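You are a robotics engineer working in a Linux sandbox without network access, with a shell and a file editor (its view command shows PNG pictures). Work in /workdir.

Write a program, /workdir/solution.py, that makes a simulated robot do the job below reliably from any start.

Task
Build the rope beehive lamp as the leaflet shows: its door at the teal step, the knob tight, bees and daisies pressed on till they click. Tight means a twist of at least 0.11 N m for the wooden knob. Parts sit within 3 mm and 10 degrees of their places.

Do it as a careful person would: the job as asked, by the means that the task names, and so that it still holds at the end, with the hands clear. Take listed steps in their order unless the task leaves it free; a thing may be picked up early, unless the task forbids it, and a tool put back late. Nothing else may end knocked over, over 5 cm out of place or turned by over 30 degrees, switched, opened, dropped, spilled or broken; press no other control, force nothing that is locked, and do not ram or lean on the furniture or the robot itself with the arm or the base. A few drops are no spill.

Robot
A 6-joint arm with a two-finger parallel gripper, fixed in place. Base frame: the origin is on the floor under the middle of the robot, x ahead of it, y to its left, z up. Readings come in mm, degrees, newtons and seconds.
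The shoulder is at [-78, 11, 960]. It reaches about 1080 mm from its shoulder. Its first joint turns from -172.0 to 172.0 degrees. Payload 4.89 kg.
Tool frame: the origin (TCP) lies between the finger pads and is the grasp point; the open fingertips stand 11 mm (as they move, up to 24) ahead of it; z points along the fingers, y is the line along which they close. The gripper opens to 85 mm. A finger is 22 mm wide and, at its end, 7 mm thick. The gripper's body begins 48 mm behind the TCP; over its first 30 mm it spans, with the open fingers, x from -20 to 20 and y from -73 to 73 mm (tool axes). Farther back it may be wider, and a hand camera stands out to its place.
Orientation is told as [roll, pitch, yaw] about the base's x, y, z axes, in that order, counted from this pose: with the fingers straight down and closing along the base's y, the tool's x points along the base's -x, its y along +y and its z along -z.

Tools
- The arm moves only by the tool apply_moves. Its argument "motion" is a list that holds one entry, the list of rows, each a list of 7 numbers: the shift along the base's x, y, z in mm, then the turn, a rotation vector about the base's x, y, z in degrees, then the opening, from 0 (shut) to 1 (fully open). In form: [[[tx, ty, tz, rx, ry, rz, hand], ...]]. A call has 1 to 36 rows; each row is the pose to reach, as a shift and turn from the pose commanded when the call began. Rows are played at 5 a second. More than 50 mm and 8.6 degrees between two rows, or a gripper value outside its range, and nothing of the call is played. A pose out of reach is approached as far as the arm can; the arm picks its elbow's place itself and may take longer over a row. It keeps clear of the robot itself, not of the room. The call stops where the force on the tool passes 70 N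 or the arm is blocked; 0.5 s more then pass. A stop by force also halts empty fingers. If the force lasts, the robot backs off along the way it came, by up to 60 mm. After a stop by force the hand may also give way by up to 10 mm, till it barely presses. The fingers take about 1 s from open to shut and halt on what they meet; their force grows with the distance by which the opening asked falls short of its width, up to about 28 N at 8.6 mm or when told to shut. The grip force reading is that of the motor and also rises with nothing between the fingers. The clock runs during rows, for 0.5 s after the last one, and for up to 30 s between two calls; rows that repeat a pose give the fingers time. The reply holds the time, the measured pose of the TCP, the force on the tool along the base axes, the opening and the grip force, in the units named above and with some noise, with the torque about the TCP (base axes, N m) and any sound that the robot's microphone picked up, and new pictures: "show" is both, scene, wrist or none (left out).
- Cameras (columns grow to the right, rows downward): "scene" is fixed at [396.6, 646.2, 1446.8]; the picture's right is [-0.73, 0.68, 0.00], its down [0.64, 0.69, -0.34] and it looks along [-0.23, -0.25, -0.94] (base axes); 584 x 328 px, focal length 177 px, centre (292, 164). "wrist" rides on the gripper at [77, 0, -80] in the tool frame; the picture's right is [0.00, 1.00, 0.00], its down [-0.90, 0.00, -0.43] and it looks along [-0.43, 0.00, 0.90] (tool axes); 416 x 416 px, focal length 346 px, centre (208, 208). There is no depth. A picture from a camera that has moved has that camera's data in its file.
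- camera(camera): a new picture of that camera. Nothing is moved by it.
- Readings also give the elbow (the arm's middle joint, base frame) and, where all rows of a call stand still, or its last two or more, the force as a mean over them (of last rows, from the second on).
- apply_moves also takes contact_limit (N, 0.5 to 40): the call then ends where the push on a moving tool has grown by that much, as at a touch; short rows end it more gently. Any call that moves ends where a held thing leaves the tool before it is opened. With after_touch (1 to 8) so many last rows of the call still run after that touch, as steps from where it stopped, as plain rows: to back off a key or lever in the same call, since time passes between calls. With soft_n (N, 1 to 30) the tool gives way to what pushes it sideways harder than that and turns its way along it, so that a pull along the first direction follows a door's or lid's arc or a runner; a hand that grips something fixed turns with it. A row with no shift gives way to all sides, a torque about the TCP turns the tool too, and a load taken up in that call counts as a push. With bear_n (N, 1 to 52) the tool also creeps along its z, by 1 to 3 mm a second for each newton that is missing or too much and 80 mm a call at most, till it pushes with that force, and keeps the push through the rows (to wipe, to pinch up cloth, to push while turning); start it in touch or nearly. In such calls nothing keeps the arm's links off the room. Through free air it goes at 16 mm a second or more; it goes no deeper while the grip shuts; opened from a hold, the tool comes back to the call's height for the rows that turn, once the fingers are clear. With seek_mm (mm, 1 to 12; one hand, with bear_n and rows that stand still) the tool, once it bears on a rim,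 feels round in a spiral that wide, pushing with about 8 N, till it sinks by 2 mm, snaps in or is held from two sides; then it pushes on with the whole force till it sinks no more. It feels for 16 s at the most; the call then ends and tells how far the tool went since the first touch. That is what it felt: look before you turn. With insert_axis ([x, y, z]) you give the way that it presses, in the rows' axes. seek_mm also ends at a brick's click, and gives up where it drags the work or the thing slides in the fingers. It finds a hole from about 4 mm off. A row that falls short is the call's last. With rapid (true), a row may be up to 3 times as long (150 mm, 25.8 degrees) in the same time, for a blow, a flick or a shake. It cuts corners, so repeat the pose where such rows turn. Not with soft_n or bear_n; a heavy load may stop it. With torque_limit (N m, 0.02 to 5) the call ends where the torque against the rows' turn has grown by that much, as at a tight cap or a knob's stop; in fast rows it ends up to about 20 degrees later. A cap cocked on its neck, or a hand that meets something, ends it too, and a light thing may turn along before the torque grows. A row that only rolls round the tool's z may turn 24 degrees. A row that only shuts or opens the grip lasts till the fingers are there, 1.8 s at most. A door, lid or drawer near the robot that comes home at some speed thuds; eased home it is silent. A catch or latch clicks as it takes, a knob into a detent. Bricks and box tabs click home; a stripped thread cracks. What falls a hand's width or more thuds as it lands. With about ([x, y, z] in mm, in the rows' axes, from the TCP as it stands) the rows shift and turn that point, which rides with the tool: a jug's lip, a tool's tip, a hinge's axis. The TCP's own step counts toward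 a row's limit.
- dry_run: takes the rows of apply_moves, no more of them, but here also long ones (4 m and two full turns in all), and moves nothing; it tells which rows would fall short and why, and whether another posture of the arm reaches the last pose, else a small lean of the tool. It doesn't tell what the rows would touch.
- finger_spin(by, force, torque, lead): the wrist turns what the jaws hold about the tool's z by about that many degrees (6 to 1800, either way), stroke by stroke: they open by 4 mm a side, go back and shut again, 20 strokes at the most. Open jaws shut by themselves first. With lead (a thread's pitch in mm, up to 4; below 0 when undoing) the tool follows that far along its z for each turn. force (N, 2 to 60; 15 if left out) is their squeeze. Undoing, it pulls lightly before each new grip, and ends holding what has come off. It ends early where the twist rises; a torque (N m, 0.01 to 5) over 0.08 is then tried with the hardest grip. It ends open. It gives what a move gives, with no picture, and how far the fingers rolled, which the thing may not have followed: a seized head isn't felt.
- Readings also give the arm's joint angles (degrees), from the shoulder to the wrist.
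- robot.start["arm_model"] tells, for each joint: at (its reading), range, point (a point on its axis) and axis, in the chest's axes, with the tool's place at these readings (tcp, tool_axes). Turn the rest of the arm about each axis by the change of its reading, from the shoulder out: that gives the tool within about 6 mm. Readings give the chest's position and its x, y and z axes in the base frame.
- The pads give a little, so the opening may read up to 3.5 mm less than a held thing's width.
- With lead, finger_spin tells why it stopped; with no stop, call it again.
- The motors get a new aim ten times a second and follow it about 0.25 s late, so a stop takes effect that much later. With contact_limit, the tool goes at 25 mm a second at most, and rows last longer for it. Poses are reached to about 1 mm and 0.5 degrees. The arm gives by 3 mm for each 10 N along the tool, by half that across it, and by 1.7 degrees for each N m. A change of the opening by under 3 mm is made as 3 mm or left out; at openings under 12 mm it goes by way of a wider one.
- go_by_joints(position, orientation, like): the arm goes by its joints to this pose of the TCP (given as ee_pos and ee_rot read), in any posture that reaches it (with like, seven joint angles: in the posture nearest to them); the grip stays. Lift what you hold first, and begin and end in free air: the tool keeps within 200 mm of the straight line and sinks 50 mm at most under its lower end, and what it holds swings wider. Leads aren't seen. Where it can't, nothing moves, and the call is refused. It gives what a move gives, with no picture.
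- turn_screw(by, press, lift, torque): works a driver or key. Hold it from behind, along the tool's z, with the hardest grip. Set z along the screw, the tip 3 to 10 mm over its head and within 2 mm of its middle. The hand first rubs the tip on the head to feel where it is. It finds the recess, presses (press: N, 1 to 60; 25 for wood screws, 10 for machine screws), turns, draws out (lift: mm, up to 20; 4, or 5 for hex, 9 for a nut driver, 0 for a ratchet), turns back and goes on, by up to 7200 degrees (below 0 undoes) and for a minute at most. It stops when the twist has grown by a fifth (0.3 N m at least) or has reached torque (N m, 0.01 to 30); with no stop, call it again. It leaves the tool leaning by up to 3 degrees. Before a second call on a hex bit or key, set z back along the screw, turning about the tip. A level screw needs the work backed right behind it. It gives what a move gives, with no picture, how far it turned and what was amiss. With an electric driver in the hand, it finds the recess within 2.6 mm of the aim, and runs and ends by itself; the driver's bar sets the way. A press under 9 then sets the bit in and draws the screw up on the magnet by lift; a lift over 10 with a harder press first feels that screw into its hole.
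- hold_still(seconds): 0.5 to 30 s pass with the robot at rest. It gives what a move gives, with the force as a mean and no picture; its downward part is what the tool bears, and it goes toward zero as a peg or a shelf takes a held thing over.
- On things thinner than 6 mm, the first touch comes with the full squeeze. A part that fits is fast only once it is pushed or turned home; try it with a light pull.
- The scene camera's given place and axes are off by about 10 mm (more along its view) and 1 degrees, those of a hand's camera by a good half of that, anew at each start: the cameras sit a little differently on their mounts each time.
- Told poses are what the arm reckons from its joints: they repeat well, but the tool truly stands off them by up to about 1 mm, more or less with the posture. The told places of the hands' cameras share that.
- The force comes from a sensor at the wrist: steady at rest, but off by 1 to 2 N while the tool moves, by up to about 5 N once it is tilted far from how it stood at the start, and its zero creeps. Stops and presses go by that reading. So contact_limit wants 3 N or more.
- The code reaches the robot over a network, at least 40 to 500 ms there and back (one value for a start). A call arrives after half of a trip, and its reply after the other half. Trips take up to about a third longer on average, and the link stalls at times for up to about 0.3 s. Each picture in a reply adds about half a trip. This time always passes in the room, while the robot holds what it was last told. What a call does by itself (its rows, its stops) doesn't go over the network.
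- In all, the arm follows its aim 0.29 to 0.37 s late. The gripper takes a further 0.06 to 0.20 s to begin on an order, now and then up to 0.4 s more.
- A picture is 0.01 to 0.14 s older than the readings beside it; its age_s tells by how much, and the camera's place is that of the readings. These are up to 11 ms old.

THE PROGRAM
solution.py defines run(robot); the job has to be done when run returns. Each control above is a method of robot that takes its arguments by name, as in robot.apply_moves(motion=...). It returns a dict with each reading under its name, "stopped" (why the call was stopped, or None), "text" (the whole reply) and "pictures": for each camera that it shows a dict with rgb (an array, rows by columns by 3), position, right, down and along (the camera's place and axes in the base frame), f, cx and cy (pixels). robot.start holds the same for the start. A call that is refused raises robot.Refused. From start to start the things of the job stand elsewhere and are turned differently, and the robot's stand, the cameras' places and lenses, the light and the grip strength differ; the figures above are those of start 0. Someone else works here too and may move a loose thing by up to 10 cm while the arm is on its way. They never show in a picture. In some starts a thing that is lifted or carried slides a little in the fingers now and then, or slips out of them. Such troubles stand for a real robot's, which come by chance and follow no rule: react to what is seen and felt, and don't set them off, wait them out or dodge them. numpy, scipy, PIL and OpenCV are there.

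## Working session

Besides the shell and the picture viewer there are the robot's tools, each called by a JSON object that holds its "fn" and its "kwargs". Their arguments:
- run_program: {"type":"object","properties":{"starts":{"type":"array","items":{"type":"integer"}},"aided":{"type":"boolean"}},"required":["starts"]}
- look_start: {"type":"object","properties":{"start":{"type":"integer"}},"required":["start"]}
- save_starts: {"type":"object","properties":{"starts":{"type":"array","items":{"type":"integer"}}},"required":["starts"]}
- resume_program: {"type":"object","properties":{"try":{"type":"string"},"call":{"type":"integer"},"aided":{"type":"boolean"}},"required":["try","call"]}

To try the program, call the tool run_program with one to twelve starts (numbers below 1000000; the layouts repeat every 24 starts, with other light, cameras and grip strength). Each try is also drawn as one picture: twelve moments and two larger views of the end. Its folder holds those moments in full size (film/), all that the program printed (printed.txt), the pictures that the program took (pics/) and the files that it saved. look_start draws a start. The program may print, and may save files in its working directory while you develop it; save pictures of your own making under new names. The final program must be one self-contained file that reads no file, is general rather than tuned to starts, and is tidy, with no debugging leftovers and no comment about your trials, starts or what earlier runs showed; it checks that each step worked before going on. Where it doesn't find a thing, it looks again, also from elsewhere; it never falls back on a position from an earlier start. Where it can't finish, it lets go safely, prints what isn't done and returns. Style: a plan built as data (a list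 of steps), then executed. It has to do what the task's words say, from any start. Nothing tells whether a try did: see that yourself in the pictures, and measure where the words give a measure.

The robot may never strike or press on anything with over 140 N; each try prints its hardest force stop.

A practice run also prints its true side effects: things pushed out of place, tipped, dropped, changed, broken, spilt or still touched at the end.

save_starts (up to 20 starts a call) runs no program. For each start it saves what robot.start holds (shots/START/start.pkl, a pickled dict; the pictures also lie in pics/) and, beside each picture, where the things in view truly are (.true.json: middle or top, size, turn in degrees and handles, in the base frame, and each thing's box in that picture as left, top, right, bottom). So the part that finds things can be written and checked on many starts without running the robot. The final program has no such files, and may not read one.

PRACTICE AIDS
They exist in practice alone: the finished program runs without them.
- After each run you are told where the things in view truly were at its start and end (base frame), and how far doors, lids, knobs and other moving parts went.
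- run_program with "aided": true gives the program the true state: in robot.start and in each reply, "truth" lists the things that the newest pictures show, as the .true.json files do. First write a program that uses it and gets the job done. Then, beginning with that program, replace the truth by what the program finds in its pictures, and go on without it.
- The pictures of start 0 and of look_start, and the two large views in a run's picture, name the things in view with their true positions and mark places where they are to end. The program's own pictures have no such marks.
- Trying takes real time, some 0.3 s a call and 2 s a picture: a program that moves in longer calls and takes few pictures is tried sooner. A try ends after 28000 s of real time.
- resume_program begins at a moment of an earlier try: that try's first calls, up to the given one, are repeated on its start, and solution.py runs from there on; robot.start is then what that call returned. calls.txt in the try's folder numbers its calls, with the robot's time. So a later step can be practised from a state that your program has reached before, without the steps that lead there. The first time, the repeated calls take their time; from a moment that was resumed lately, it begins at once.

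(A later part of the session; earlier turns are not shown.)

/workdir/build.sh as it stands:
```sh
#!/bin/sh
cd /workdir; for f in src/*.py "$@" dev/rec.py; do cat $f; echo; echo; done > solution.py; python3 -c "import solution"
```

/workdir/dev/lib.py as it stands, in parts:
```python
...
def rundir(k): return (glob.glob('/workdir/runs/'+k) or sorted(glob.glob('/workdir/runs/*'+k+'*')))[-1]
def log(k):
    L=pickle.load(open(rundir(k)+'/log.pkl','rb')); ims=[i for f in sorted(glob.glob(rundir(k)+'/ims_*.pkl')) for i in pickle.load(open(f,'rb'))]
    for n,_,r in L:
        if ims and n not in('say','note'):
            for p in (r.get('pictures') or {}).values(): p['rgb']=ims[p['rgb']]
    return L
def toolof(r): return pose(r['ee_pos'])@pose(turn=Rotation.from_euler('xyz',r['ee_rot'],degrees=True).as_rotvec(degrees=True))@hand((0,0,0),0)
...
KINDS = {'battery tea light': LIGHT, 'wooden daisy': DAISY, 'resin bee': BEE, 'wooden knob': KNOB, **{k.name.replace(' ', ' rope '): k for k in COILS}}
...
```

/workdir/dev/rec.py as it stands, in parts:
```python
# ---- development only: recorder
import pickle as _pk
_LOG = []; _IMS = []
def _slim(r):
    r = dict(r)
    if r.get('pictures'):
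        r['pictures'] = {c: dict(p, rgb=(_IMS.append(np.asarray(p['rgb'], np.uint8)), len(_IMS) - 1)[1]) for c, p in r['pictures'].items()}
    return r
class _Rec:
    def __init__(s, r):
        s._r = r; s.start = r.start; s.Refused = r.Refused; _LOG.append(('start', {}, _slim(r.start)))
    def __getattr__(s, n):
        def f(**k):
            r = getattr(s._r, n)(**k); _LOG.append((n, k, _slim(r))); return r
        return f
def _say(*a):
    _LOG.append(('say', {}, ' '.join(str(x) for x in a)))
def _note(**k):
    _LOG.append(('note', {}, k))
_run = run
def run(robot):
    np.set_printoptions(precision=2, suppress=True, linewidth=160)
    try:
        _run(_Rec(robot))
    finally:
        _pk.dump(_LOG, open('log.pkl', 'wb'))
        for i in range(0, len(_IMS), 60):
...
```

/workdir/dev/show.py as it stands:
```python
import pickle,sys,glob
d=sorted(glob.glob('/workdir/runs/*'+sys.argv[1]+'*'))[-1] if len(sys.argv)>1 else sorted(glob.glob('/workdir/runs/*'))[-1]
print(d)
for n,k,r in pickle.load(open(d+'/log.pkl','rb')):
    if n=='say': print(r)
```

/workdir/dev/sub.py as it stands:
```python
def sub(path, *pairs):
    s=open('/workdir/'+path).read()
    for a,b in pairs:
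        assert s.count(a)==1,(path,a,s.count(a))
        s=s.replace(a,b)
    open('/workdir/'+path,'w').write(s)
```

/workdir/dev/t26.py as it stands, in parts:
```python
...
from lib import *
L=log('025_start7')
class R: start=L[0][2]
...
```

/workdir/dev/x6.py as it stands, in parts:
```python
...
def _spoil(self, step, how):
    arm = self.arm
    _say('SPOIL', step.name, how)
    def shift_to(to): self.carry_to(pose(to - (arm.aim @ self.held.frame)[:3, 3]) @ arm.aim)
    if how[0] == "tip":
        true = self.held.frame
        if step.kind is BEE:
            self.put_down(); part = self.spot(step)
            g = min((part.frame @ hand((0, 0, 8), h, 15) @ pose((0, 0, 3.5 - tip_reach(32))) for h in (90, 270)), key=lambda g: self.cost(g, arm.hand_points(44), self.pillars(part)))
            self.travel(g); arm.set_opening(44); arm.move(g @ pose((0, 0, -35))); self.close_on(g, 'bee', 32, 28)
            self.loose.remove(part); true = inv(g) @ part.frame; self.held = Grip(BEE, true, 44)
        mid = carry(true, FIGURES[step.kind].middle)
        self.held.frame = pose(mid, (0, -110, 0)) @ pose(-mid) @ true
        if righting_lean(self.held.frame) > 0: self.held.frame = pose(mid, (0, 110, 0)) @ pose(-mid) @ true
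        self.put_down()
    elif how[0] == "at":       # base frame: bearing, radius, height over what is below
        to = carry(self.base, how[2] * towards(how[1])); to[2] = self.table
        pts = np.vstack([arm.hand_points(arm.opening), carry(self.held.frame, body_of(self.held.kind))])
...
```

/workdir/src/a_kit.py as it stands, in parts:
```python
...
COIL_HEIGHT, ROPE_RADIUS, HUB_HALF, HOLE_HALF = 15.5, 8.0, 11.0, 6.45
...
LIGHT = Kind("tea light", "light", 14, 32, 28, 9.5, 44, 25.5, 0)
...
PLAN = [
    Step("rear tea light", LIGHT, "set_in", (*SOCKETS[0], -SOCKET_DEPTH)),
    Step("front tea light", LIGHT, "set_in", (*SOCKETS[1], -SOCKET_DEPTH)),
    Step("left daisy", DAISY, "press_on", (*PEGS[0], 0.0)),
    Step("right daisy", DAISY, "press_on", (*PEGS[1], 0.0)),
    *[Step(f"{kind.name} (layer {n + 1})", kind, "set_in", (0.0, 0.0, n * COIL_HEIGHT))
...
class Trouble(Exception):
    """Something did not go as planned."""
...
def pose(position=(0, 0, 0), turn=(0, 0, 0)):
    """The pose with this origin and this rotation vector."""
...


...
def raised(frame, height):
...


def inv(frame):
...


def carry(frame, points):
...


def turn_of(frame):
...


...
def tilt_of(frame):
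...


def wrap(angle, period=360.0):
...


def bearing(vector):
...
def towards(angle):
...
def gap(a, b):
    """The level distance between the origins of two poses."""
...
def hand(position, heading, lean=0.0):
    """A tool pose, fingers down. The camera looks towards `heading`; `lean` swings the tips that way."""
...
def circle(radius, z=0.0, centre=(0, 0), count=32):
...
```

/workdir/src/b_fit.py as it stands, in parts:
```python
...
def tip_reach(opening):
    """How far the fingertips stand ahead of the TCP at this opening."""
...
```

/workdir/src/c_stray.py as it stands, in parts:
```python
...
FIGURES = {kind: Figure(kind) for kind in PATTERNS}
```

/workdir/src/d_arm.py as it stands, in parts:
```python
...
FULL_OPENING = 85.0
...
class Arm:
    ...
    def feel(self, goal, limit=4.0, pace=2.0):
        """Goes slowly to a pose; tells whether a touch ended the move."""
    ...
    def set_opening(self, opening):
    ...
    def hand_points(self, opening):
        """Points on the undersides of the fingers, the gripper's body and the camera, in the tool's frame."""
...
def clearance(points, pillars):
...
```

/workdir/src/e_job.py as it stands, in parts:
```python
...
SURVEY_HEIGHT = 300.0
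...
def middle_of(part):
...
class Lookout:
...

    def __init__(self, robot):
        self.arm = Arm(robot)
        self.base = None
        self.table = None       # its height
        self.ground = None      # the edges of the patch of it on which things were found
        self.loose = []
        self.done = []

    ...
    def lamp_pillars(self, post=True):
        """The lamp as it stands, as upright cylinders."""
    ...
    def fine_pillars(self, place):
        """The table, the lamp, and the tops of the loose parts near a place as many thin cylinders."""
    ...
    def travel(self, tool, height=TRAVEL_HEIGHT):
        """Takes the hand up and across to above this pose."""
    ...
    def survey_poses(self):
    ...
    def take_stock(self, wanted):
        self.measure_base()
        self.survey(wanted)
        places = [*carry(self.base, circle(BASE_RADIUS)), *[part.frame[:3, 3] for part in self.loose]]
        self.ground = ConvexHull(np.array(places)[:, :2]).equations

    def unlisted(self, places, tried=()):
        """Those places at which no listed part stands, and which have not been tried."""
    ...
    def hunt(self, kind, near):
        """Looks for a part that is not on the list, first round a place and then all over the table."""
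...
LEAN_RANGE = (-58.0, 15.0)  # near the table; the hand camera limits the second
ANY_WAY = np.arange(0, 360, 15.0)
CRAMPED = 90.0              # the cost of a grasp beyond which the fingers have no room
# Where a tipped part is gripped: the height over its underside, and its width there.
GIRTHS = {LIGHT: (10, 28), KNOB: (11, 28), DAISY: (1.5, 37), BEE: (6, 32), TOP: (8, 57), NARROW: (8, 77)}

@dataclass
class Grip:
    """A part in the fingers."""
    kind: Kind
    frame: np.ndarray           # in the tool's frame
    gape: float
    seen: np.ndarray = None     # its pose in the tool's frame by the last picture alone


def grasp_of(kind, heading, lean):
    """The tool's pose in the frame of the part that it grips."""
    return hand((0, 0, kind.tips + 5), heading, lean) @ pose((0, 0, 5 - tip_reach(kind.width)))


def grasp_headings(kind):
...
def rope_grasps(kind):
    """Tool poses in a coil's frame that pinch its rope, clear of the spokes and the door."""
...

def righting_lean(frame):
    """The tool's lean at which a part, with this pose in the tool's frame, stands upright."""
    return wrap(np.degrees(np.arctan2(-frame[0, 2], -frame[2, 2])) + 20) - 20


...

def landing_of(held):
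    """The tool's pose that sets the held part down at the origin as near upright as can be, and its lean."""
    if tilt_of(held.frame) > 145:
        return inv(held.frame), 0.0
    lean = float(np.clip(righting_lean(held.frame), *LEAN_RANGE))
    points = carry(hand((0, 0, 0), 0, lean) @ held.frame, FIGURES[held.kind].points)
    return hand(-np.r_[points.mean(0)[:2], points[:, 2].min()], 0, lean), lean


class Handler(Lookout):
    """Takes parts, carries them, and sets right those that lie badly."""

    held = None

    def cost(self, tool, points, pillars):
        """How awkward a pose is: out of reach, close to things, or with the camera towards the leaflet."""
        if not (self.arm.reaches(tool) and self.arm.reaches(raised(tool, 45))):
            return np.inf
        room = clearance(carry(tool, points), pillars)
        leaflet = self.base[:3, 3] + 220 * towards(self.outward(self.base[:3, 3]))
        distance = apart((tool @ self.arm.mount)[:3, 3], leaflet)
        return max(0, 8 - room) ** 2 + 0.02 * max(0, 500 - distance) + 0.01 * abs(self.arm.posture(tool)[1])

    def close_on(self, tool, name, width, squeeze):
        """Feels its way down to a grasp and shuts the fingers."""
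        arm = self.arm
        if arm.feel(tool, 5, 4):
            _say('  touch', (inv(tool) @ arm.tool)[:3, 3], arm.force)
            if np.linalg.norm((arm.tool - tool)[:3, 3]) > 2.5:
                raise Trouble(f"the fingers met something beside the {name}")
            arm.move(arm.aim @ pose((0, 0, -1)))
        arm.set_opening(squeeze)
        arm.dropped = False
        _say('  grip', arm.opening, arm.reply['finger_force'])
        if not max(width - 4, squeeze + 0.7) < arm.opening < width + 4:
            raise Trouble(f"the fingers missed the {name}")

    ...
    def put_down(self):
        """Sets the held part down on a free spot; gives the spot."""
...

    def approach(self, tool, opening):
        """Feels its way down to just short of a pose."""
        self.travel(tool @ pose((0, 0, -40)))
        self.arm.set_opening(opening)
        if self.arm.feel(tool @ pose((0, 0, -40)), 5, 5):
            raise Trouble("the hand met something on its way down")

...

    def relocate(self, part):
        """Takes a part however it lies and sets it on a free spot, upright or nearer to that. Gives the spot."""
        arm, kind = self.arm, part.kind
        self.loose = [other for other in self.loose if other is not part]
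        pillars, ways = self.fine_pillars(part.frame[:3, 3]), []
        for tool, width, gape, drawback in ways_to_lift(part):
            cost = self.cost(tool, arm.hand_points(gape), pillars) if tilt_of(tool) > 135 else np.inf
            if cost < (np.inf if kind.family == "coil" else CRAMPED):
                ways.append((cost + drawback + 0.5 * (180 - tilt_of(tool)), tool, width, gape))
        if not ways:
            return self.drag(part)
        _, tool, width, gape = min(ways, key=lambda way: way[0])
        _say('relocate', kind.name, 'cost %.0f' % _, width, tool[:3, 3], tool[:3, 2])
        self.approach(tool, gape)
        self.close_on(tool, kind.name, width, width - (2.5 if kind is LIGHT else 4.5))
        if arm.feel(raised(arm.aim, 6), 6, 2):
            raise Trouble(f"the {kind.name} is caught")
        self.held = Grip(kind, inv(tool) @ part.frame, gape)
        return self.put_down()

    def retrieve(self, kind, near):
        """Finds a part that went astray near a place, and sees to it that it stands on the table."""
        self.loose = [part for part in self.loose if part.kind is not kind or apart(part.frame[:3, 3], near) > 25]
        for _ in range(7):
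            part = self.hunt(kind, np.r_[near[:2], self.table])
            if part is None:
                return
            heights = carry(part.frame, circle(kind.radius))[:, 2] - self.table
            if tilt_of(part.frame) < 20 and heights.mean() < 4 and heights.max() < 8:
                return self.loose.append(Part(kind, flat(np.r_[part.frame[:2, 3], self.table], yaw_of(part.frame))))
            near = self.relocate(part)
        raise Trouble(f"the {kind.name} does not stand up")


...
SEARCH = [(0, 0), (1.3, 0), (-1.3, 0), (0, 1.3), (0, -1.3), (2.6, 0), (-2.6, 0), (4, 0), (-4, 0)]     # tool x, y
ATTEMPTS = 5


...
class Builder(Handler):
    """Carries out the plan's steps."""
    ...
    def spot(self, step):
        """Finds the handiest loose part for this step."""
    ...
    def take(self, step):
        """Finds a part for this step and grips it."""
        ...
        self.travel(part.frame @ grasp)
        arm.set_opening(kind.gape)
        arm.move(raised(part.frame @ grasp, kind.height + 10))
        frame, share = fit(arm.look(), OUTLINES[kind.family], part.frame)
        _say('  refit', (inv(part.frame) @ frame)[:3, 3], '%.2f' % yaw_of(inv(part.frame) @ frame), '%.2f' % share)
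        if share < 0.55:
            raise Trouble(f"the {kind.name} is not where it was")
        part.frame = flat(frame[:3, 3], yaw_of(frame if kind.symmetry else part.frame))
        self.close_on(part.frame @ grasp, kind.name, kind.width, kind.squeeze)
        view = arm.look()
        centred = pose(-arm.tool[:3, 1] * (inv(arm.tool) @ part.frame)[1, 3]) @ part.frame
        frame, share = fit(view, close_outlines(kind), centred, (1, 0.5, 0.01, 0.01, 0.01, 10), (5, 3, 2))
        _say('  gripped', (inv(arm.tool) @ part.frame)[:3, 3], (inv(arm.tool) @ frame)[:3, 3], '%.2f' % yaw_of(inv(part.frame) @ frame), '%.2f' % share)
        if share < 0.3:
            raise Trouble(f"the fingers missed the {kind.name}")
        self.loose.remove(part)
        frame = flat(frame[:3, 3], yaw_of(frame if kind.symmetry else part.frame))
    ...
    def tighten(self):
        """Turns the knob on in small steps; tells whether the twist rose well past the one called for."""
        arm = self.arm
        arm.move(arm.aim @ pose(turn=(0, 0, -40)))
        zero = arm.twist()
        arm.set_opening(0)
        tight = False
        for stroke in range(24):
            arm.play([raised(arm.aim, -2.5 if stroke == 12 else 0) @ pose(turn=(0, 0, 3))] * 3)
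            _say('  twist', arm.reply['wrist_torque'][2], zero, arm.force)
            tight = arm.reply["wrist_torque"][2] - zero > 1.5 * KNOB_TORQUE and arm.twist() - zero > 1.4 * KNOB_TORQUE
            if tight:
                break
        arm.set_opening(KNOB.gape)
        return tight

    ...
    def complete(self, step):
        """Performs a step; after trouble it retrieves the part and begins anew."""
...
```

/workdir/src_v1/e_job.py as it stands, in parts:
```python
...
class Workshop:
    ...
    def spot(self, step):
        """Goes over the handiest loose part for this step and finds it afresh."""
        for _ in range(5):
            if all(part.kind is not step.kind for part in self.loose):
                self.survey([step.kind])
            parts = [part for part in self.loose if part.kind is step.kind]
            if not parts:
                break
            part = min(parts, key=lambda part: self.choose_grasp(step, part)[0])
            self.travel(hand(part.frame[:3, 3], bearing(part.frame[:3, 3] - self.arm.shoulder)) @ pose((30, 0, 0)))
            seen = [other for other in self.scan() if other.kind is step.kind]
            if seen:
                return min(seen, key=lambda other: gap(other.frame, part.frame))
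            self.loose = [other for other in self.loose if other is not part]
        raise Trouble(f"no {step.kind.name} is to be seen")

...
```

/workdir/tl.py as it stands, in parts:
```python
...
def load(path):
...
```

{"fn": "run_program", "kwargs": {"starts": [31,9], "aided": true}}

```text
start 31: the program ran to its end; ended at 3047 s after 1212 calls; force stops 0; side effects: none; picture: runs/026_start31/film.png
truly, at the start (base frame, mm): wood slice base middle [713.0, 250.0, 815.0], turned -90.0 degrees; battery tea light middle [479.0, 389.0, 756.0], turned -9.0 degrees; battery tea light middle [495.0, 111.0, 756.0], turned -127.0 degrees; door rope coil middle [510.0, 559.0, 748.0], turned 46.0 degrees; door rope coil middle [518.0, -121.0, 748.0], turned 133.0 degrees; wide rope coil middle [805.0, 619.0, 748.0], turned -70.0 degrees; broad rope coil middle [834.0, -56.0, 748.0], turned 96.0 degrees; middle rope coil middle [732.0, 449.0, 748.0], turned -66.0 degrees; narrow rope coil middle [698.0, 47.0, 748.0], turned 84.0 degrees; top rope coil middle [546.0, 406.0, 748.0], turned -97.0 degrees; wooden knob middle [554.0, 91.0, 753.0], turned -137.0 degrees; resin bee middle [507.0, 182.0, 747.0], turned 0.0 degrees; wooden daisy middle [547.0, 283.0, 747.0], turned -64.0 degrees
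truly, at the end (base frame, mm): wood slice base middle [715.0, 246.0, 815.0], turned -89.0 degrees; door rope coil middle [717.0, 246.0, 795.0], turned -90.0 degrees; door rope coil middle [717.0, 246.0, 780.0], turned -87.0 degrees; wide rope coil middle [715.0, 246.0, 811.0], turned 91.0 degrees; broad rope coil middle [715.0, 246.0, 826.0], turned 91.0 degrees; middle rope coil middle [716.0, 246.0, 842.0], turned 92.0 degrees; narrow rope coil middle [716.0, 246.0, 857.0], turned 91.0 degrees; top rope coil middle [716.0, 246.0, 873.0], turned -89.0 degrees; resin bee middle [745.0, 172.0, 779.0], turned -7.0 degrees; wooden daisy middle [648.0, 191.0, 780.0], turned -126.0 degrees; leaflet middle [937.0, 250.0, 873.0], turned -90.0 degrees
door coil (layer 1): the part slipped out of the fingers
door coil (layer 2): the part slipped out of the fingers
bee on the short stem: the part slipped out of the fingers
bee on the middle stem: spoiled on purpose
bee on the middle stem: the bee does not stand up
bee on the middle stem: the bee does not stand up
bee on the middle stem: the bee does not stand up
bee on the middle stem: the bee does not stand up
bee on the middle stem: the bee does not stand up
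bee on the middle stem: the bee does not stand up
GAVE UP the bee on the middle stem could not be fitted

start 9: the program ran to its end; ended at 2712 s after 1125 calls; force stops 0; side effects: none; picture: runs/026_start9/film.png
truly, at the start (base frame, mm): wood slice base middle [398.0, 610.0, 815.0], turned -45.0 degrees; battery tea light middle [449.0, 357.0, 756.0], turned -150.0 degrees; battery tea light middle [178.0, 492.0, 756.0], turned 75.0 degrees; door rope coil middle [104.0, 751.0, 748.0], turned -51.0 degrees; door rope coil middle [570.0, 209.0, 748.0], turned 69.0 degrees; wide rope coil middle [221.0, 900.0, 748.0], turned -138.0 degrees; broad rope coil middle [690.0, 445.0, 748.0], turned -129.0 degrees; middle rope coil middle [303.0, 776.0, 748.0], turned -15.0 degrees; narrow rope coil middle [568.0, 515.0, 748.0], turned -127.0 degrees; top rope coil middle [156.0, 593.0, 748.0], turned 19.0 degrees; wooden knob middle [485.0, 455.0, 753.0], turned 86.0 degrees; resin bee middle [280.0, 489.0, 747.0], turned 21.0 degrees; resin bee middle [398.0, 375.0, 747.0], turned 45.0 degrees; resin bee middle [318.0, 411.0, 747.0], turned -48.0 degrees; wooden daisy middle [231.0, 553.0, 747.0], turned 33.0 degrees; wooden daisy middle [555.0, 405.0, 747.0], turned 95.0 degrees
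truly, at the end (base frame, mm): wood slice base middle [398.0, 610.0, 815.0], turned -45.0 degrees; door rope coil middle [399.0, 611.0, 780.0], turned -45.0 degrees; door rope coil middle [399.0, 611.0, 795.0], turned -45.0 degrees; wide rope coil middle [398.0, 610.0, 811.0], turned -44.0 degrees; broad rope coil middle [397.0, 610.0, 826.0], turned -45.0 degrees; resin bee middle [352.0, 687.0, 781.0], turned 103.0 degrees; resin bee middle [398.0, 375.0, 747.0], turned 45.0 degrees; resin bee middle [318.0, 411.0, 747.0], turned -48.0 degrees; wooden daisy middle [311.0, 600.0, 780.0], turned -9.0 degrees; leaflet middle [556.0, 768.0, 873.0], turned -45.0 degrees
top coil (layer 7): the part slipped out of the fingers
bee on the short stem: spoiled on purpose
bee on the short stem: the bee does not stand up
bee on the short stem: the bee does not stand up
bee on the short stem: the bee does not stand up
bee on the short stem: the bee does not stand up
bee on the short stem: the bee does not stand up
bee on the short stem: the bee does not stand up
GAVE UP the bee on the short stem could not be fitted
```

```bash
cd /workdir; cat > dev/tr.py <<'E'
import sys; sys.path.insert(0,'/workdir/dev')
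from lib import *
L=pickle.load(open(rundir(sys.argv[1])+'/log.pkl','rb')); seen=[]; on=False; n_=0
for i,(n,k,r) in enumerate(L):
    if n=='say' and sys.argv[2] in r: on=True
    if n=='camera':
        for t in r.get('truth') or []:
            if any(w in t['name'] for w in sys.argv[4:]) and t['centre'] not in seen:
                seen.append(t['centre'])
                if on: print('      TRUE',i,t['name'][-8:],t['centre'],t['tilt'],t['yaw'])
    if on and n=='say' and r.split()[0] not in('refind','scan','base','twist','spin','press','shift','refit','grip','hunt','carry','confirm','gripped','held'):
        print(r[:150]); n_+=1
        if n_>=int(sys.argv[3]): break
E
python3 dev/tr.py 026_start31 'SPOIL bee on the m' 22 bee leaflet; echo; python3 dev/tr.py 026_start9 'SPOIL bee' 22 bee leaflet;  python3 dev/show.py 026_start9 | grep confirm | tr -d ' \n' | sed 's/confirm//g'
```

```text
SPOIL bee on the middle stem ('over', (3, 2), 0)
      TRUE 774 esin bee [700.0, 163.0, 843.0] 0 -90.0
TROUBLE bee on the middle stem spoiled on purpose
      TRUE 786 esin bee [740.0, 175.0, 779.0] 180 -9.0
  inspect [-0.53 -0.19  6.83] [ 0.01 -0.31 -0.58] 0.33
examine bee [700.94 163.7  817.86] -> [739.69 174.35 788.1 ] tilt 175 yaw -7 sunk -5.0 merit 0.76
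examine bee [761.5  180.09 740.86] -> [739.84 174.47 787.79] tilt 172 yaw -10 sunk -4.7 merit 0.73
drag [738.99 174.89 789.43] [751.56 127.97 789.43] [ 0.  0. -1.]
  on top [-0.29 -0.19 12.41] [-0.1 -0.2  0.3]
  dragged [ 12.81 -47.59  11.51] [ 0.01  0.21 -0.13]
      TRUE 832 esin bee [741.0, 174.0, 779.0] 180 -9.0
examine bee [758.14 181.33 740.86] -> [740.23 174.6  788.53] tilt 175 yaw -10 sunk -5.2 merit 0.75
drag [740.36 173.97 788.94] [752.59 128.33 788.94] [ 0.  0. -1.]
  on top [ 0.24  0.33 13.8 ] [-0.3 -0.3  0.3]
  dragged [ 12.84 -45.17  13.  ] [0.02 0.17 0.01]
      TRUE 855 esin bee [701.0, 335.0, 809.0] 0 -90.0
examine bee [757.38 179.51 740.86] -> [740.22 174.22 788.15] tilt 177 yaw -7 sunk -5.4 merit 0.73
drag [739.9  174.   788.38] [752.18 128.18 788.38] [ 0.  0. -1.]
  on top [-0.1  -0.1  14.06] [0.  0.1 1.1]
  dragged [ 12.5  -45.5   12.66] [ 0.13 -0.1  -0.01]
examine bee [756.8  179.12 740.86] -> [740.54 173.61 788.33] tilt 175 yaw -11 sunk -5.5 merit 0.73
drag [739.99 173.82 789.18] [752.22 128.19 789.18] [ 0.  0. -1.]
  on top [-0.09 -0.02 12.95] [-0.1 -0.4  0.4]
  dragged [ 12.01 -45.62  11.85] [-0.05  0.03  0.05]
examine bee [756.09 181.84 740.86] -> [740.72 173.89 788.1 ] tilt 173 yaw -10 sunk -4.9 merit 0.75
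drag [740.59 174.72 788.76] [752.98 128.47 788.76] [ 0.  0. -1.]

SPOIL bee on the short stem ('over', (2, 3), 0)
      TRUE 577 esin bee [328.0, 662.0, 829.0] 0 -45.0
TROUBLE bee on the short stem spoiled on purpose
      TRUE 589 esin bee [359.0, 685.0, 781.0] 90 95.0
  inspect [-0.63 -0.26 -4.58] [ 0.21 -0.47 -5.3 ] 0.27
examine bee [328.64 662.43 801.85] -> [366.11 685.28 780.05] tilt 86 yaw 94 sunk -4.7 merit 0.81
examine bee [371.3  702.7  739.85] -> [365.58 685.66 780.93] tilt 86 yaw 95 sunk -5.4 merit 0.82
drag [358.84 685.11 791.28] [337.2  722.58 791.28] [ 0. -0. -1.]
  on top [-0.34  0.29 -2.34] [-0.7 -1.1  2. ]
  dragged [-21.44  37.99  -3.34] [ 0.16 -0.83  0.64]
examine bee [368.19 698.92 739.85] -> [366.43 685.5  781.22] tilt 91 yaw 97 sunk -4.7 merit 0.81
drag [359.71 684.64 790.64] [337.67 722.82 790.64] [ 0. -0. -1.]
  on top [ 0.09  0.46 -1.7 ] [-0.2 -0.8  1. ]
  dragged [-21.81  39.06  -2.9 ] [ 0.28 -0.63  0.73]
      TRUE 660 esin bee [359.0, 686.0, 781.0] 90 97.0
examine bee [369.86 698.9  739.85] -> [365.76 686.33 781.31] tilt 88 yaw 97 sunk -5.7 merit 0.83
drag [359.04 685.52 791.56] [337.54 722.76 791.56] [ 0. -0. -1.]
  on top [-0.24  0.38 -2.62] [ 0.55 -0.6   1.93]
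  dragged [-21.44  37.68  -3.62] [ 0.55 -0.43  0.11]
      TRUE 684 esin bee [358.0, 686.0, 781.0] 90 98.0
examine bee [369.59 699.38 739.85] -> [365.07 685.5  781.6 ] tilt 86 yaw 94 sunk -6.5 merit 0.82
drag [358.33 685.02 792.41] [336.78 722.36 792.41] [ 0. -0. -1.]
  on top [ 0.07 -0.42 -2.38] [ 0.39 -0.49  0.67]
  dragged [-21.33  37.38  -3.88] [ 0.05 -0.51  0.55]
examine bee [367.94 698.5  739.85] -> [365.58 686.38 781.76] tilt 89 yaw 97 sunk -6.2 merit 0.83
drag [358.87 685.55 792.01] [337.42 722.69 792.01] [ 0. -0. -1.]
[]['0.0'][]['0.2'][]['0.3'][]['0.4'][]['0.4'][]['0.9'][]['0.7'][]['0.3'][]['0.1'][]['0.8'][]['0.3'][]['0.3'][]['0.3'][]['0.6']
```

```bash
cd /workdir; cat > dev/t27.py <<'E'
import sys; sys.path.insert(0,'/workdir/dev')
from lib import *
L=pickle.load(open(rundir('026_start31')+'/log.pkl','rb'))
S0=log('025_start7')[0][2]
class R: start=S0
b=Builder(R); b.done=PLAN[:13]; n_=0
for i,(n,k,r) in enumerate(L):
    if n=='note' and 'base' in r: b.base=r['base']; b.table=b.base[2,3]-32
    if n=='say' and r.startswith('  on top'):
        t=toolof(L[i-1][2]); pil=np.array(b.lamp_pillars()); P=carry(t,b.arm.hand_points(0))
        print(L[i-1][2]['text'][:90].replace('\n','|'),L[i-1][2]['wrist_torque'])
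        print('tool in base',(inv(b.base)@t)[:3,3],'y axis',bearing((inv(b.base)@t)[:3,1]),[ (j,round(float(clearance(P,pil[j:j+1])),1)) for j in range(len(pil)) if clearance(P,pil[j:j+1])<14]); n_+=1
        if n_>2: break
L=pickle.load(open(rundir('026_start9')+'/log.pkl','rb')); last=None
for i,(n,k,r) in enumerate(L):
    if n=='say' and r.split()[0] in('take','TROUBLE'): s=r
    if n=='camera':
        for t in r.get('truth') or []:
            if 'leaflet' in t['name'] and t['centre']!=last: last=t['centre']; print(i,t,s[:60] if i>60 else '')
E
python3 dev/t27.py; grep -h "^calib\|^take rear" <(python3 dev/show.py 026_start9)
```

```text
t: 1186.4|ee_pos: [738.7, 174.7, 825.8]|ee_rot: [-0.1, 0.2, 90.0]|contact_force: [-0.1, -0 [0.02, 0.04, 0.01]
tool in base [75.25 25.68 52.94] y axis -90.14334626063776 [(3, -1.4), (9, 12.9), (10, 4.7), (11, 1.9), (12, 6.4), (13, 7.1)]
t: 1231.1|ee_pos: [740.6, 174.3, 826.7]|ee_rot: [-0.1, 0.1, 89.9]|contact_force: [-0.3, -0 [0.04, -0.04, 0.02]
tool in base [75.65 27.58 53.84] y axis -90.24352079311991 [(3, 0.3), (9, 13.8), (10, 5.6), (11, 2.8), (12, 7.0), (13, 7.6)]
t: 1275.3|ee_pos: [739.8, 173.9, 826.4]|ee_rot: [-0.1, 0.1, 89.9]|contact_force: [0.0, 0.1 [-0.01, 0.02, 0.04]
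tool in base [76.05 26.78 53.54] y axis -90.24352079311991 [(3, 0.0), (9, 13.5), (10, 5.7), (11, 2.5), (12, 7.0), (13, 8.0)]
calib [ 0.4   2.11 -6.2 ] [ 0.72  0.1  -0.5 ] [398.29 610.05 771.88] -44.902329052630215 0.20093512174528028
calib [ 0.79  2.45 -6.21] [ 0.77  0.04 -0.49] [398.38 610.1  771.85] -44.93679419587634 0.2187898172035814
take rear tea light [449.3  357.21 739.85] 0 cost 10.0 lean 10 -110.0
```

```bash
cd /workdir; python3 - <<'E'
import sys,re; sys.path.insert(0,'dev')
from sub import sub
s=open('src/e_job.py').read()
a=s.index('    def approach(self, tool, opening):'); b=s.index('    def retrieve(self')
s=s[:a]+'''    def relocate(self, part):
        """Takes a part however it lies and sets it on a free spot, upright or nearer to that. Gives the spot."""
        arm, kind = self.arm, part.kind
        self.loose = [other for other in self.loose if other is not part]
        pillars = self.fine_pillars(part.frame[:3, 3])
        ways = [way for way in ways_to_lift(part) if tilt_of(way.tool) > 135]
        costs = [self.cost(way.tool, arm.hand_points(way.gape), pillars) + way.drawback - 0.5 * tilt_of(way.tool)
                 + 150 * sum(alike(way.tool, tool) for tool in self.failed) for way in ways]
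        if not ways or min(costs) == np.inf:
            raise Trouble(f"the {kind.name} is out of reach")
        way = ways[np.argmin(costs)]
        _say('relocate', kind.name, 'cost %.0f' % (min(costs) + 90), way.widths, way.drawback, 'room %.1f' % clearance(carry(way.tool, arm.hand_points(way.gape)), pillars), way.tool[:3, 3], way.tool[:3, 2])
        self.failed.append(way.tool)
        self.travel(way.tool @ pose((0, 0, -40)))
        arm.set_opening(way.gape)
        if arm.feel(way.tool @ pose((0, 0, -40)), 5, 5):
            raise Trouble("the hand met something on its way down")
        self.close_on(way.tool, kind.name, way.widths, way.widths[0] - (2.5 if kind is LIGHT else 4.5))
        if arm.feel(raised(arm.aim, 6), 6, 2):
            raise Trouble(f"the {kind.name} is caught")
        self.failed.pop()
        self.held = Grip(kind, inv(way.tool) @ part.frame, way.gape)
        return self.put_down()

'''+s[b:]
a=s.index('def righting_lean('); b=s.index('def landing_of(')
s=s[:a]+'''def nook_grasps(part):
    """Tool poses that pinch a small part from any side, each with the width that it meets at first."""
    points = carry(part.frame, FIGURES[part.kind].points) - middle_of(part)
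    for heading in ANY_WAY:
        across = points @ towards(heading + 90)
        middle = middle_of(part) + towards(heading + 90) * (across.max() + across.min()) / 2
        for lean in (0, 15, -12, -24, -36):
            tool = hand(middle, heading, lean) @ pose((-5 * np.sign(lean), 0, 0))
            depth = min(4, (-points[:, 2].min() - 2 - 6 * abs(tool[2, 0])) / abs(tool[2, 2]))
            yield tool @ pose((0, 0, depth - tip_reach(np.ptp(across)))), np.ptp(across) + 1


def righting_lean(frame):
    """The tool's lean at which a part, with this pose in the tool's frame, stands upright."""
    return wrap(np.degrees(np.arctan2(-frame[0, 2], -frame[2, 2])) + 20) - 20


def ways_to_lift(part):
    """The grasps for a part that lies anyhow."""
    kind = part.kind
    for heading in grasp_headings(kind):
        for lean in (0, 8, -8, 16):
            yield Way(part.frame @ grasp_of(kind, heading, lean), (kind.width,), kind.gape, abs(lean))
    for grasp in rope_grasps(kind):
        yield Way(part.frame @ grasp, (2 * ROPE_RADIUS,), 30, 220 - tilt_of(grasp))
    for tool in tipped_grasps(part) if kind in GIRTHS and tilt_of(part.frame) > 25 else ():
        width, lean = GIRTHS[kind][1], righting_lean(inv(tool) @ part.frame)
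        yield Way(tool, (width,), min(width + 12, FULL_OPENING), 20 + 0.5 * abs(lean - np.clip(lean, *LEAN_RANGE)))
    for tool, width in nook_grasps(part) if kind.family != "coil" else ():
        yield Way(tool, (min(kind.width, kind.height), width), width + 7, 130)


def alike(a, b):
    """Whether two tool poses are much the same."""
    return gap(a, b) < 12 and np.linalg.norm(turn_of(a @ inv(b))) < 20


'''+s[b:]
open('src/e_job.py','w').write(s)
sub('src/e_job.py',
('''def grasp_of(kind, heading, lean):''','''@dataclass
class Way:
    """A way to grip a part that lies badly."""
    tool: np.ndarray
    widths: tuple               # that the pads may meet, the least first
    gape: float
    drawback: float


def grasp_of(kind, heading, lean):'''),
('''    held = None

''','''    def __init__(self, robot):
        super().__init__(robot)
        self.held = None
        self.failed = []        # grasps that did not work

'''),
('def close_on(self, tool, name, width, squeeze):','def close_on(self, tool, name, widths, squeeze):'),
('max(width - 4, squeeze + 0.7) < arm.opening < width + 4','max(widths[0] - 4, squeeze + 0.7) < arm.opening < widths[-1] + 4'),
('kind.name, kind.width, kind.squeeze)','kind.name, (kind.width,), kind.squeeze)'),
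('''CRAMPED = 90.0              # the cost of a grasp beyond which the fingers have no room
''',''),
('''ATTEMPTS = 5
''','''CRAMPED = 90.0              # the cost of a grasp beyond which the part is first moved to a free spot
ATTEMPTS = 5
'''),
('''        for _ in range(7):
            part = self.hunt(''','''        for _ in range(5):
            part = self.hunt('''),
)
sub('dev/x6.py',("'bee', 32, 28)","'bee', (32,), 28)"))
E
cat > dev/mkres.py <<'E'
# mkres.py KEY "text of a TROUBLE line" [nth] : writes dev/res.py, which goes on from that moment with the step's recovery
import sys,base64; sys.path.insert(0,'/workdir/dev')
from lib import *
L=pickle.load(open(rundir(sys.argv[1])+'/log.pkl','rb'))
at=[i for i,(n,k,r) in enumerate(L) if n=='say' and sys.argv[2] in r][int(sys.argv[3]) if len(sys.argv)>3 else 0]
calls=[x for x in L[1:at] if x[0] not in('say','note')]
note=lambda key,pick=-1:[r[key] for n,k,r in L[:at] if n=='note' and key in r][pick]
index=[j for j,s in enumerate(PLAN) if s.name in L[at][2]][0]
start={k:v for k,v in L[0][2].items() if k!='truth'}; start['pictures']={'wrist':{k:v for k,v in start['pictures']['wrist'].items() if k!='rgb'}}
last=[r for n,k,r in calls if 'ee_pos' in r][-1]
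st=dict(start=start,mount=note('mount'),table=note('table'),base=note('base'),index=index,last={k:v for k,v in last.items() if k not in('pictures','truth')},ground=note('ground') if any(n=='note' and 'ground' in r for n,k,r in L) else None,
        places=[t['centre'] for n,k,r in L[:60] if n=='camera' for t in r.get('truth') or [] if t['name'] in KINDS])
open('/workdir/dev/res.py','w').write('''import pickle, base64
_ST = pickle.loads(base64.b64decode(%r))
def run(robot):
    robot.start = _ST['start']; b = Builder(robot); b.arm.note(_ST['last']); b.arm.aim = b.arm.tool; b.arm.grip = b.arm.opening / 85
    b.arm.mount, b.table, b.base, b.done = _ST['mount'], _ST['table'], _ST['base'], PLAN[:_ST['index']]
    b.ground = _ST['ground'] if _ST['ground'] is not None else ConvexHull(np.array(_ST['places'] + list(carry(b.base, circle(108))))[:, :2]).equations
    _note(mount=b.arm.mount, table=b.table, base=b.base, ground=b.ground)
    first = [True]; take = b.take
    def take2(step):
        if first: first.pop(); raise Trouble('resumed')
        take(step)
    b.take = take2
    try:
        for step in PLAN[_ST['index']:][:_STEPS]: b.complete(step)
        b.travel(next(b.survey_poses()), SURVEY_HEIGHT)
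    except Trouble as t: print('GAVE UP', t)
_STEPS = %s
'''%(base64.b64encode(pickle.dumps(st)).decode(),sys.argv[4] if len(sys.argv)>4 else 1))
print('call',len(calls),'t',last['t'],L[at][2])
E
python3 - <<'E'
import sys; sys.path.insert(0,'/workdir/dev')
from sub import sub
sub('src/e_job.py',('''[:, :2]).equations
''','''[:, :2]).equations
        _note(ground=self.ground)
'''))
E
python3 dev/mkres.py 026_start31 'TROUBLE bee on the middle' 0 2; ./build.sh dev/res.py; head -3 runs/026_start31/calls.txt; n=$(python3 dev/mkres.py 026_start31 'TROUBLE bee on the middle' 0 2 | cut -d' ' -f2); grep -n "^ *\($((n-1))\|$n\|$((n+1))\)\b" runs/026_start31/calls.txt | cut -c1-150
```

```text
call 464 t 1129.6 TROUBLE bee on the middle stem spoiled on purpose
1 1.3 s apply_moves
2 2.7 s apply_moves
3 2.9 s camera
463:463 1127.8 s apply_moves
464:464 1129.6 s apply_moves
465:465 1131.2 s apply_moves
```

{"fn": "resume_program", "kwargs": {"try": "026_start31", "call": 464, "aided": true}}

```text
start 31: the program ran to its end; ended at 1380 s after 115 calls; force stops 0; side effects: none; picture: runs/027_start31/film.png
truly, at the start (base frame, mm): wood slice base middle [713.0, 250.0, 815.0], turned -90.0 degrees; battery tea light middle [479.0, 389.0, 756.0], turned -9.0 degrees; battery tea light middle [495.0, 111.0, 756.0], turned -127.0 degrees; door rope coil middle [510.0, 559.0, 748.0], turned 46.0 degrees; door rope coil middle [518.0, -121.0, 748.0], turned 133.0 degrees; wide rope coil middle [805.0, 619.0, 748.0], turned -70.0 degrees; broad rope coil middle [834.0, -56.0, 748.0], turned 96.0 degrees; middle rope coil middle [732.0, 449.0, 748.0], turned -66.0 degrees; narrow rope coil middle [698.0, 47.0, 748.0], turned 84.0 degrees; top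 rope coil middle [546.0, 406.0, 748.0], turned -97.0 degrees; wooden knob middle [554.0, 91.0, 753.0], turned -137.0 degrees; resin bee middle [507.0, 182.0, 747.0], turned 0.0 degrees; wooden daisy middle [547.0, 283.0, 747.0], turned -64.0 degrees
truly, at the end (base frame, mm): wood slice base middle [713.0, 250.0, 815.0], turned -90.0 degrees; battery tea light middle [683.0, 251.0, 783.0], turned -39.0 degrees; door rope coil middle [715.0, 251.0, 795.0], turned -90.0 degrees; door rope coil middle [714.0, 250.0, 780.0], turned -88.0 degrees; wide rope coil middle [713.0, 250.0, 811.0], turned 91.0 degrees; broad rope coil middle [713.0, 251.0, 826.0], turned 91.0 degrees; middle rope coil middle [713.0, 250.0, 842.0], turned 91.0 degrees; narrow rope coil middle [713.0, 250.0, 857.0], turned 91.0 degrees; top rope coil middle [713.0, 250.0, 873.0], turned -90.0 degrees; wooden knob middle [713.0, 250.0, 895.0], turned -159.0 degrees; wooden daisy middle [644.0, 304.0, 780.0], turned -127.0 degrees; wooden daisy middle [644.0, 197.0, 780.0], turned -127.0 degrees
bee on the middle stem: resumed
```

```bash
cd /workdir; ls runs | tail -3; python3 dev/tr.py 027_start31 'TROUBLE' 40 bee
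```

```text
026_start31
026_start9
027_start31
TROUBLE bee on the middle stem resumed
      TRUE 6 esin bee [701.0, 336.0, 809.0] 0 -90.0
      TRUE 6 esin bee [501.0, 326.0, 747.0] 0 -118.0
      TRUE 6 esin bee [740.0, 175.0, 779.0] 180 -9.0
  inspect [-0.26 -0.03  6.91] [ 0.21 -0.46  1.9 ] 0.31
examine bee [701.11 163.73 817.86] -> [739.57 174.96 788.12] tilt 177 yaw -11 sunk -5.2 merit 0.78
examine bee [759.95 180.41 740.86] -> [739.65 173.78 788.97] tilt 171 yaw -9 sunk -5.8 merit 0.72
relocate bee cost 200 (32,) 74.36724537823955 room -2.6 [740.6  169.26 799.59] [-0.11  0.28 -0.95]
put [713.15  54.89 740.86] cost -88 lean -58 room 71
  down [ 0.02 -0.04  1.23] [-1.6  1.8 -3. ] [-27.5, 45.5, 0.0, 103.1, 129.4, 33.9, 67.4]
      TRUE 60 esin bee [710.0, 53.0, 749.0] 90 174.0
examine bee [712.    51.6  740.86] -> [709.98  45.36 751.51] tilt 94 yaw 176 sunk -0.2 merit 0.89
relocate bee cost 44 (32,) 37.76390562041268 room 8.3 [709.73  51.38 766.27] [ 0.05 -0.   -1.  ]
put [713.15  54.89 740.86] cost -100 lean -58 room 71
  down [-0.04  0.08  4.18] [-1.7  2.1 -2.5] [-27.3, 45.7, 0.0, 103.0, 129.7, 33.9, 67.7]
      TRUE 90 esin bee [713.0, 51.0, 747.0] 0 159.0
examine bee [712.77  49.68 740.86] -> [714.28  50.55 741.14] tilt 1 yaw 159 sunk 0.8 merit 0.88
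      TRUE 101 esin bee [701.0, 337.0, 809.0] 0 -90.0
take bee on the middle stem [712.95  50.68 740.86] 159 cost 2.6 lean 0 180.0
      TRUE 117 esin bee [713.0, 50.0, 747.0] 0 159.0
      TRUE 121 esin bee [701.0, 164.0, 843.0] 0 -90.0
  lower [0. 0.] [ 0.24 -0.1   1.4 ] [ 0.3 -0.1  0.8]
      TRUE 139 esin bee [701.0, 164.0, 824.0] 0 -90.0
  inspect [ 0.04 -0.18 -0.15] [ 0.15  0.07 -0.07] 0.72
take bee on the tall stem [501.15 325.8  740.86] -117 cost 1.2 lean 0 180.0
      TRUE 167 esin bee [769.0, 184.0, 868.0] 0 -90.0
  lower [0. 0.] [0.07 0.13 0.3 ] [ 0.6 -0.8 -1.4]
      TRUE 179 esin bee [769.0, 184.0, 849.0] 0 -90.0
  inspect [-0.05  0.23 -0.03] [ 0.14  0.27 -0.14] 0.75
```

```bash
cd /workdir; python3 dev/mkres.py 026_start9 'TROUBLE bee on the short' 0 3; ./build.sh dev/res.py
```

```text
call 335 t 756.3 TROUBLE bee on the short stem spoiled on purpose
```

{"fn": "resume_program", "kwargs": {"try": "026_start9", "call": 335, "aided": true}}

```text
start 9: the program ran to its end; ended at 1062 s after 142 calls; force stops 0; side effects: none; picture: runs/028_start9/film.png
truly, at the start (base frame, mm): wood slice base middle [398.0, 610.0, 815.0], turned -45.0 degrees; battery tea light middle [449.0, 357.0, 756.0], turned -150.0 degrees; battery tea light middle [178.0, 492.0, 756.0], turned 75.0 degrees; door rope coil middle [104.0, 751.0, 748.0], turned -51.0 degrees; door rope coil middle [570.0, 209.0, 748.0], turned 69.0 degrees; wide rope coil middle [221.0, 900.0, 748.0], turned -138.0 degrees; broad rope coil middle [690.0, 445.0, 748.0], turned -129.0 degrees; middle rope coil middle [303.0, 776.0, 748.0], turned -15.0 degrees; narrow rope coil middle [568.0, 515.0, 748.0], turned -127.0 degrees; top rope coil middle [156.0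, 593.0, 748.0], turned 19.0 degrees; wooden knob middle [485.0, 455.0, 753.0], turned 86.0 degrees; resin bee middle [280.0, 489.0, 747.0], turned 21.0 degrees; resin bee middle [398.0, 375.0, 747.0], turned 45.0 degrees; resin bee middle [318.0, 411.0, 747.0], turned -48.0 degrees; wooden daisy middle [231.0, 553.0, 747.0], turned 33.0 degrees; wooden daisy middle [555.0, 405.0, 747.0], turned 95.0 degrees
truly, at the end (base frame, mm): wood slice base middle [398.0, 610.0, 815.0], turned -45.0 degrees; battery tea light middle [377.0, 589.0, 783.0], turned 60.0 degrees; door rope coil middle [399.0, 611.0, 780.0], turned -45.0 degrees; door rope coil middle [399.0, 611.0, 795.0], turned -45.0 degrees; wide rope coil middle [398.0, 610.0, 811.0], turned -44.0 degrees; broad rope coil middle [398.0, 610.0, 826.0], turned -45.0 degrees; middle rope coil middle [398.0, 610.0, 842.0], turned 136.0 degrees; narrow rope coil middle [398.0, 609.0, 857.0], turned -44.0 degrees; top rope coil middle [398.0, 610.0, 873.0], turned -45.0 degrees; wooden knob middle [398.0, 610.0, 895.0], turned 67.0 degrees; resin bee middle [328.0, 662.0, 809.0], turned -46.0 degrees; resin bee middle [484.0, 602.0, 849.0], turned -45.0 degrees; resin bee middle [450.0, 540.0, 824.0], turned -45.0 degrees; wooden daisy middle [311.0, 599.0, 780.0], turned -9.0 degrees; wooden daisy middle [387.0, 524.0, 780.0], turned 98.0 degrees
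bee on the short stem: resumed
```

```bash
cd /workdir; python3 dev/tr.py 028_start9 'TROUBLE' 9 bee | cut -c1-130; ./build.sh; grep -c truth src/*.py
```

```text
TROUBLE bee on the short stem resumed
      TRUE 6 esin bee [359.0, 685.0, 781.0] 90 95.0
      TRUE 6 esin bee [398.0, 375.0, 747.0] 0 45.0
      TRUE 6 esin bee [318.0, 411.0, 747.0] 0 -48.0
  inspect [-0.41 -0.25 -3.59] [ 0.19 -0.34 -9.45] 0.33
examine bee [328.45 662.71 801.85] -> [365.34 684.71 781.9 ] tilt 86 yaw 94 sunk -6.9 merit 0.81
examine bee [370.95 702.26 739.85] -> [366.7  685.38 781.09] tilt 92 yaw 97 sunk -4.6 merit 0.82
relocate bee cost 184 (15, np.float64(22.920138271788012)) 130 room 1.2 [360.74 684.97 800.71] [ 0. -0. -1.]
put [247.83 670.21 739.85] cost -84 lean -58 room 38
  down [-0.14 -0.03 -0.53] [ 0.6 -0.8 -0.2] [81.4, 55.5, 0.0, 92.2, 161.1, 147.0, -106.2]
      TRUE 60 esin bee [257.0, 670.0, 749.0] 90 3.0
examine bee [258.49 668.47 739.85] -> [256.8  662.29 750.59] tilt 94 yaw 0 sunk 0.3 merit 0.87
relocate bee cost 83 (32,) 30.29049310978381 room 1.8 [257.29 672.65 766.54] [-0.03 -0.26 -0.97]
src/a_kit.py:0
src/b_fit.py:0
src/c_find.py:0
src/c_stray.py:0
src/d_arm.py:0
src/e_job.py:0
```

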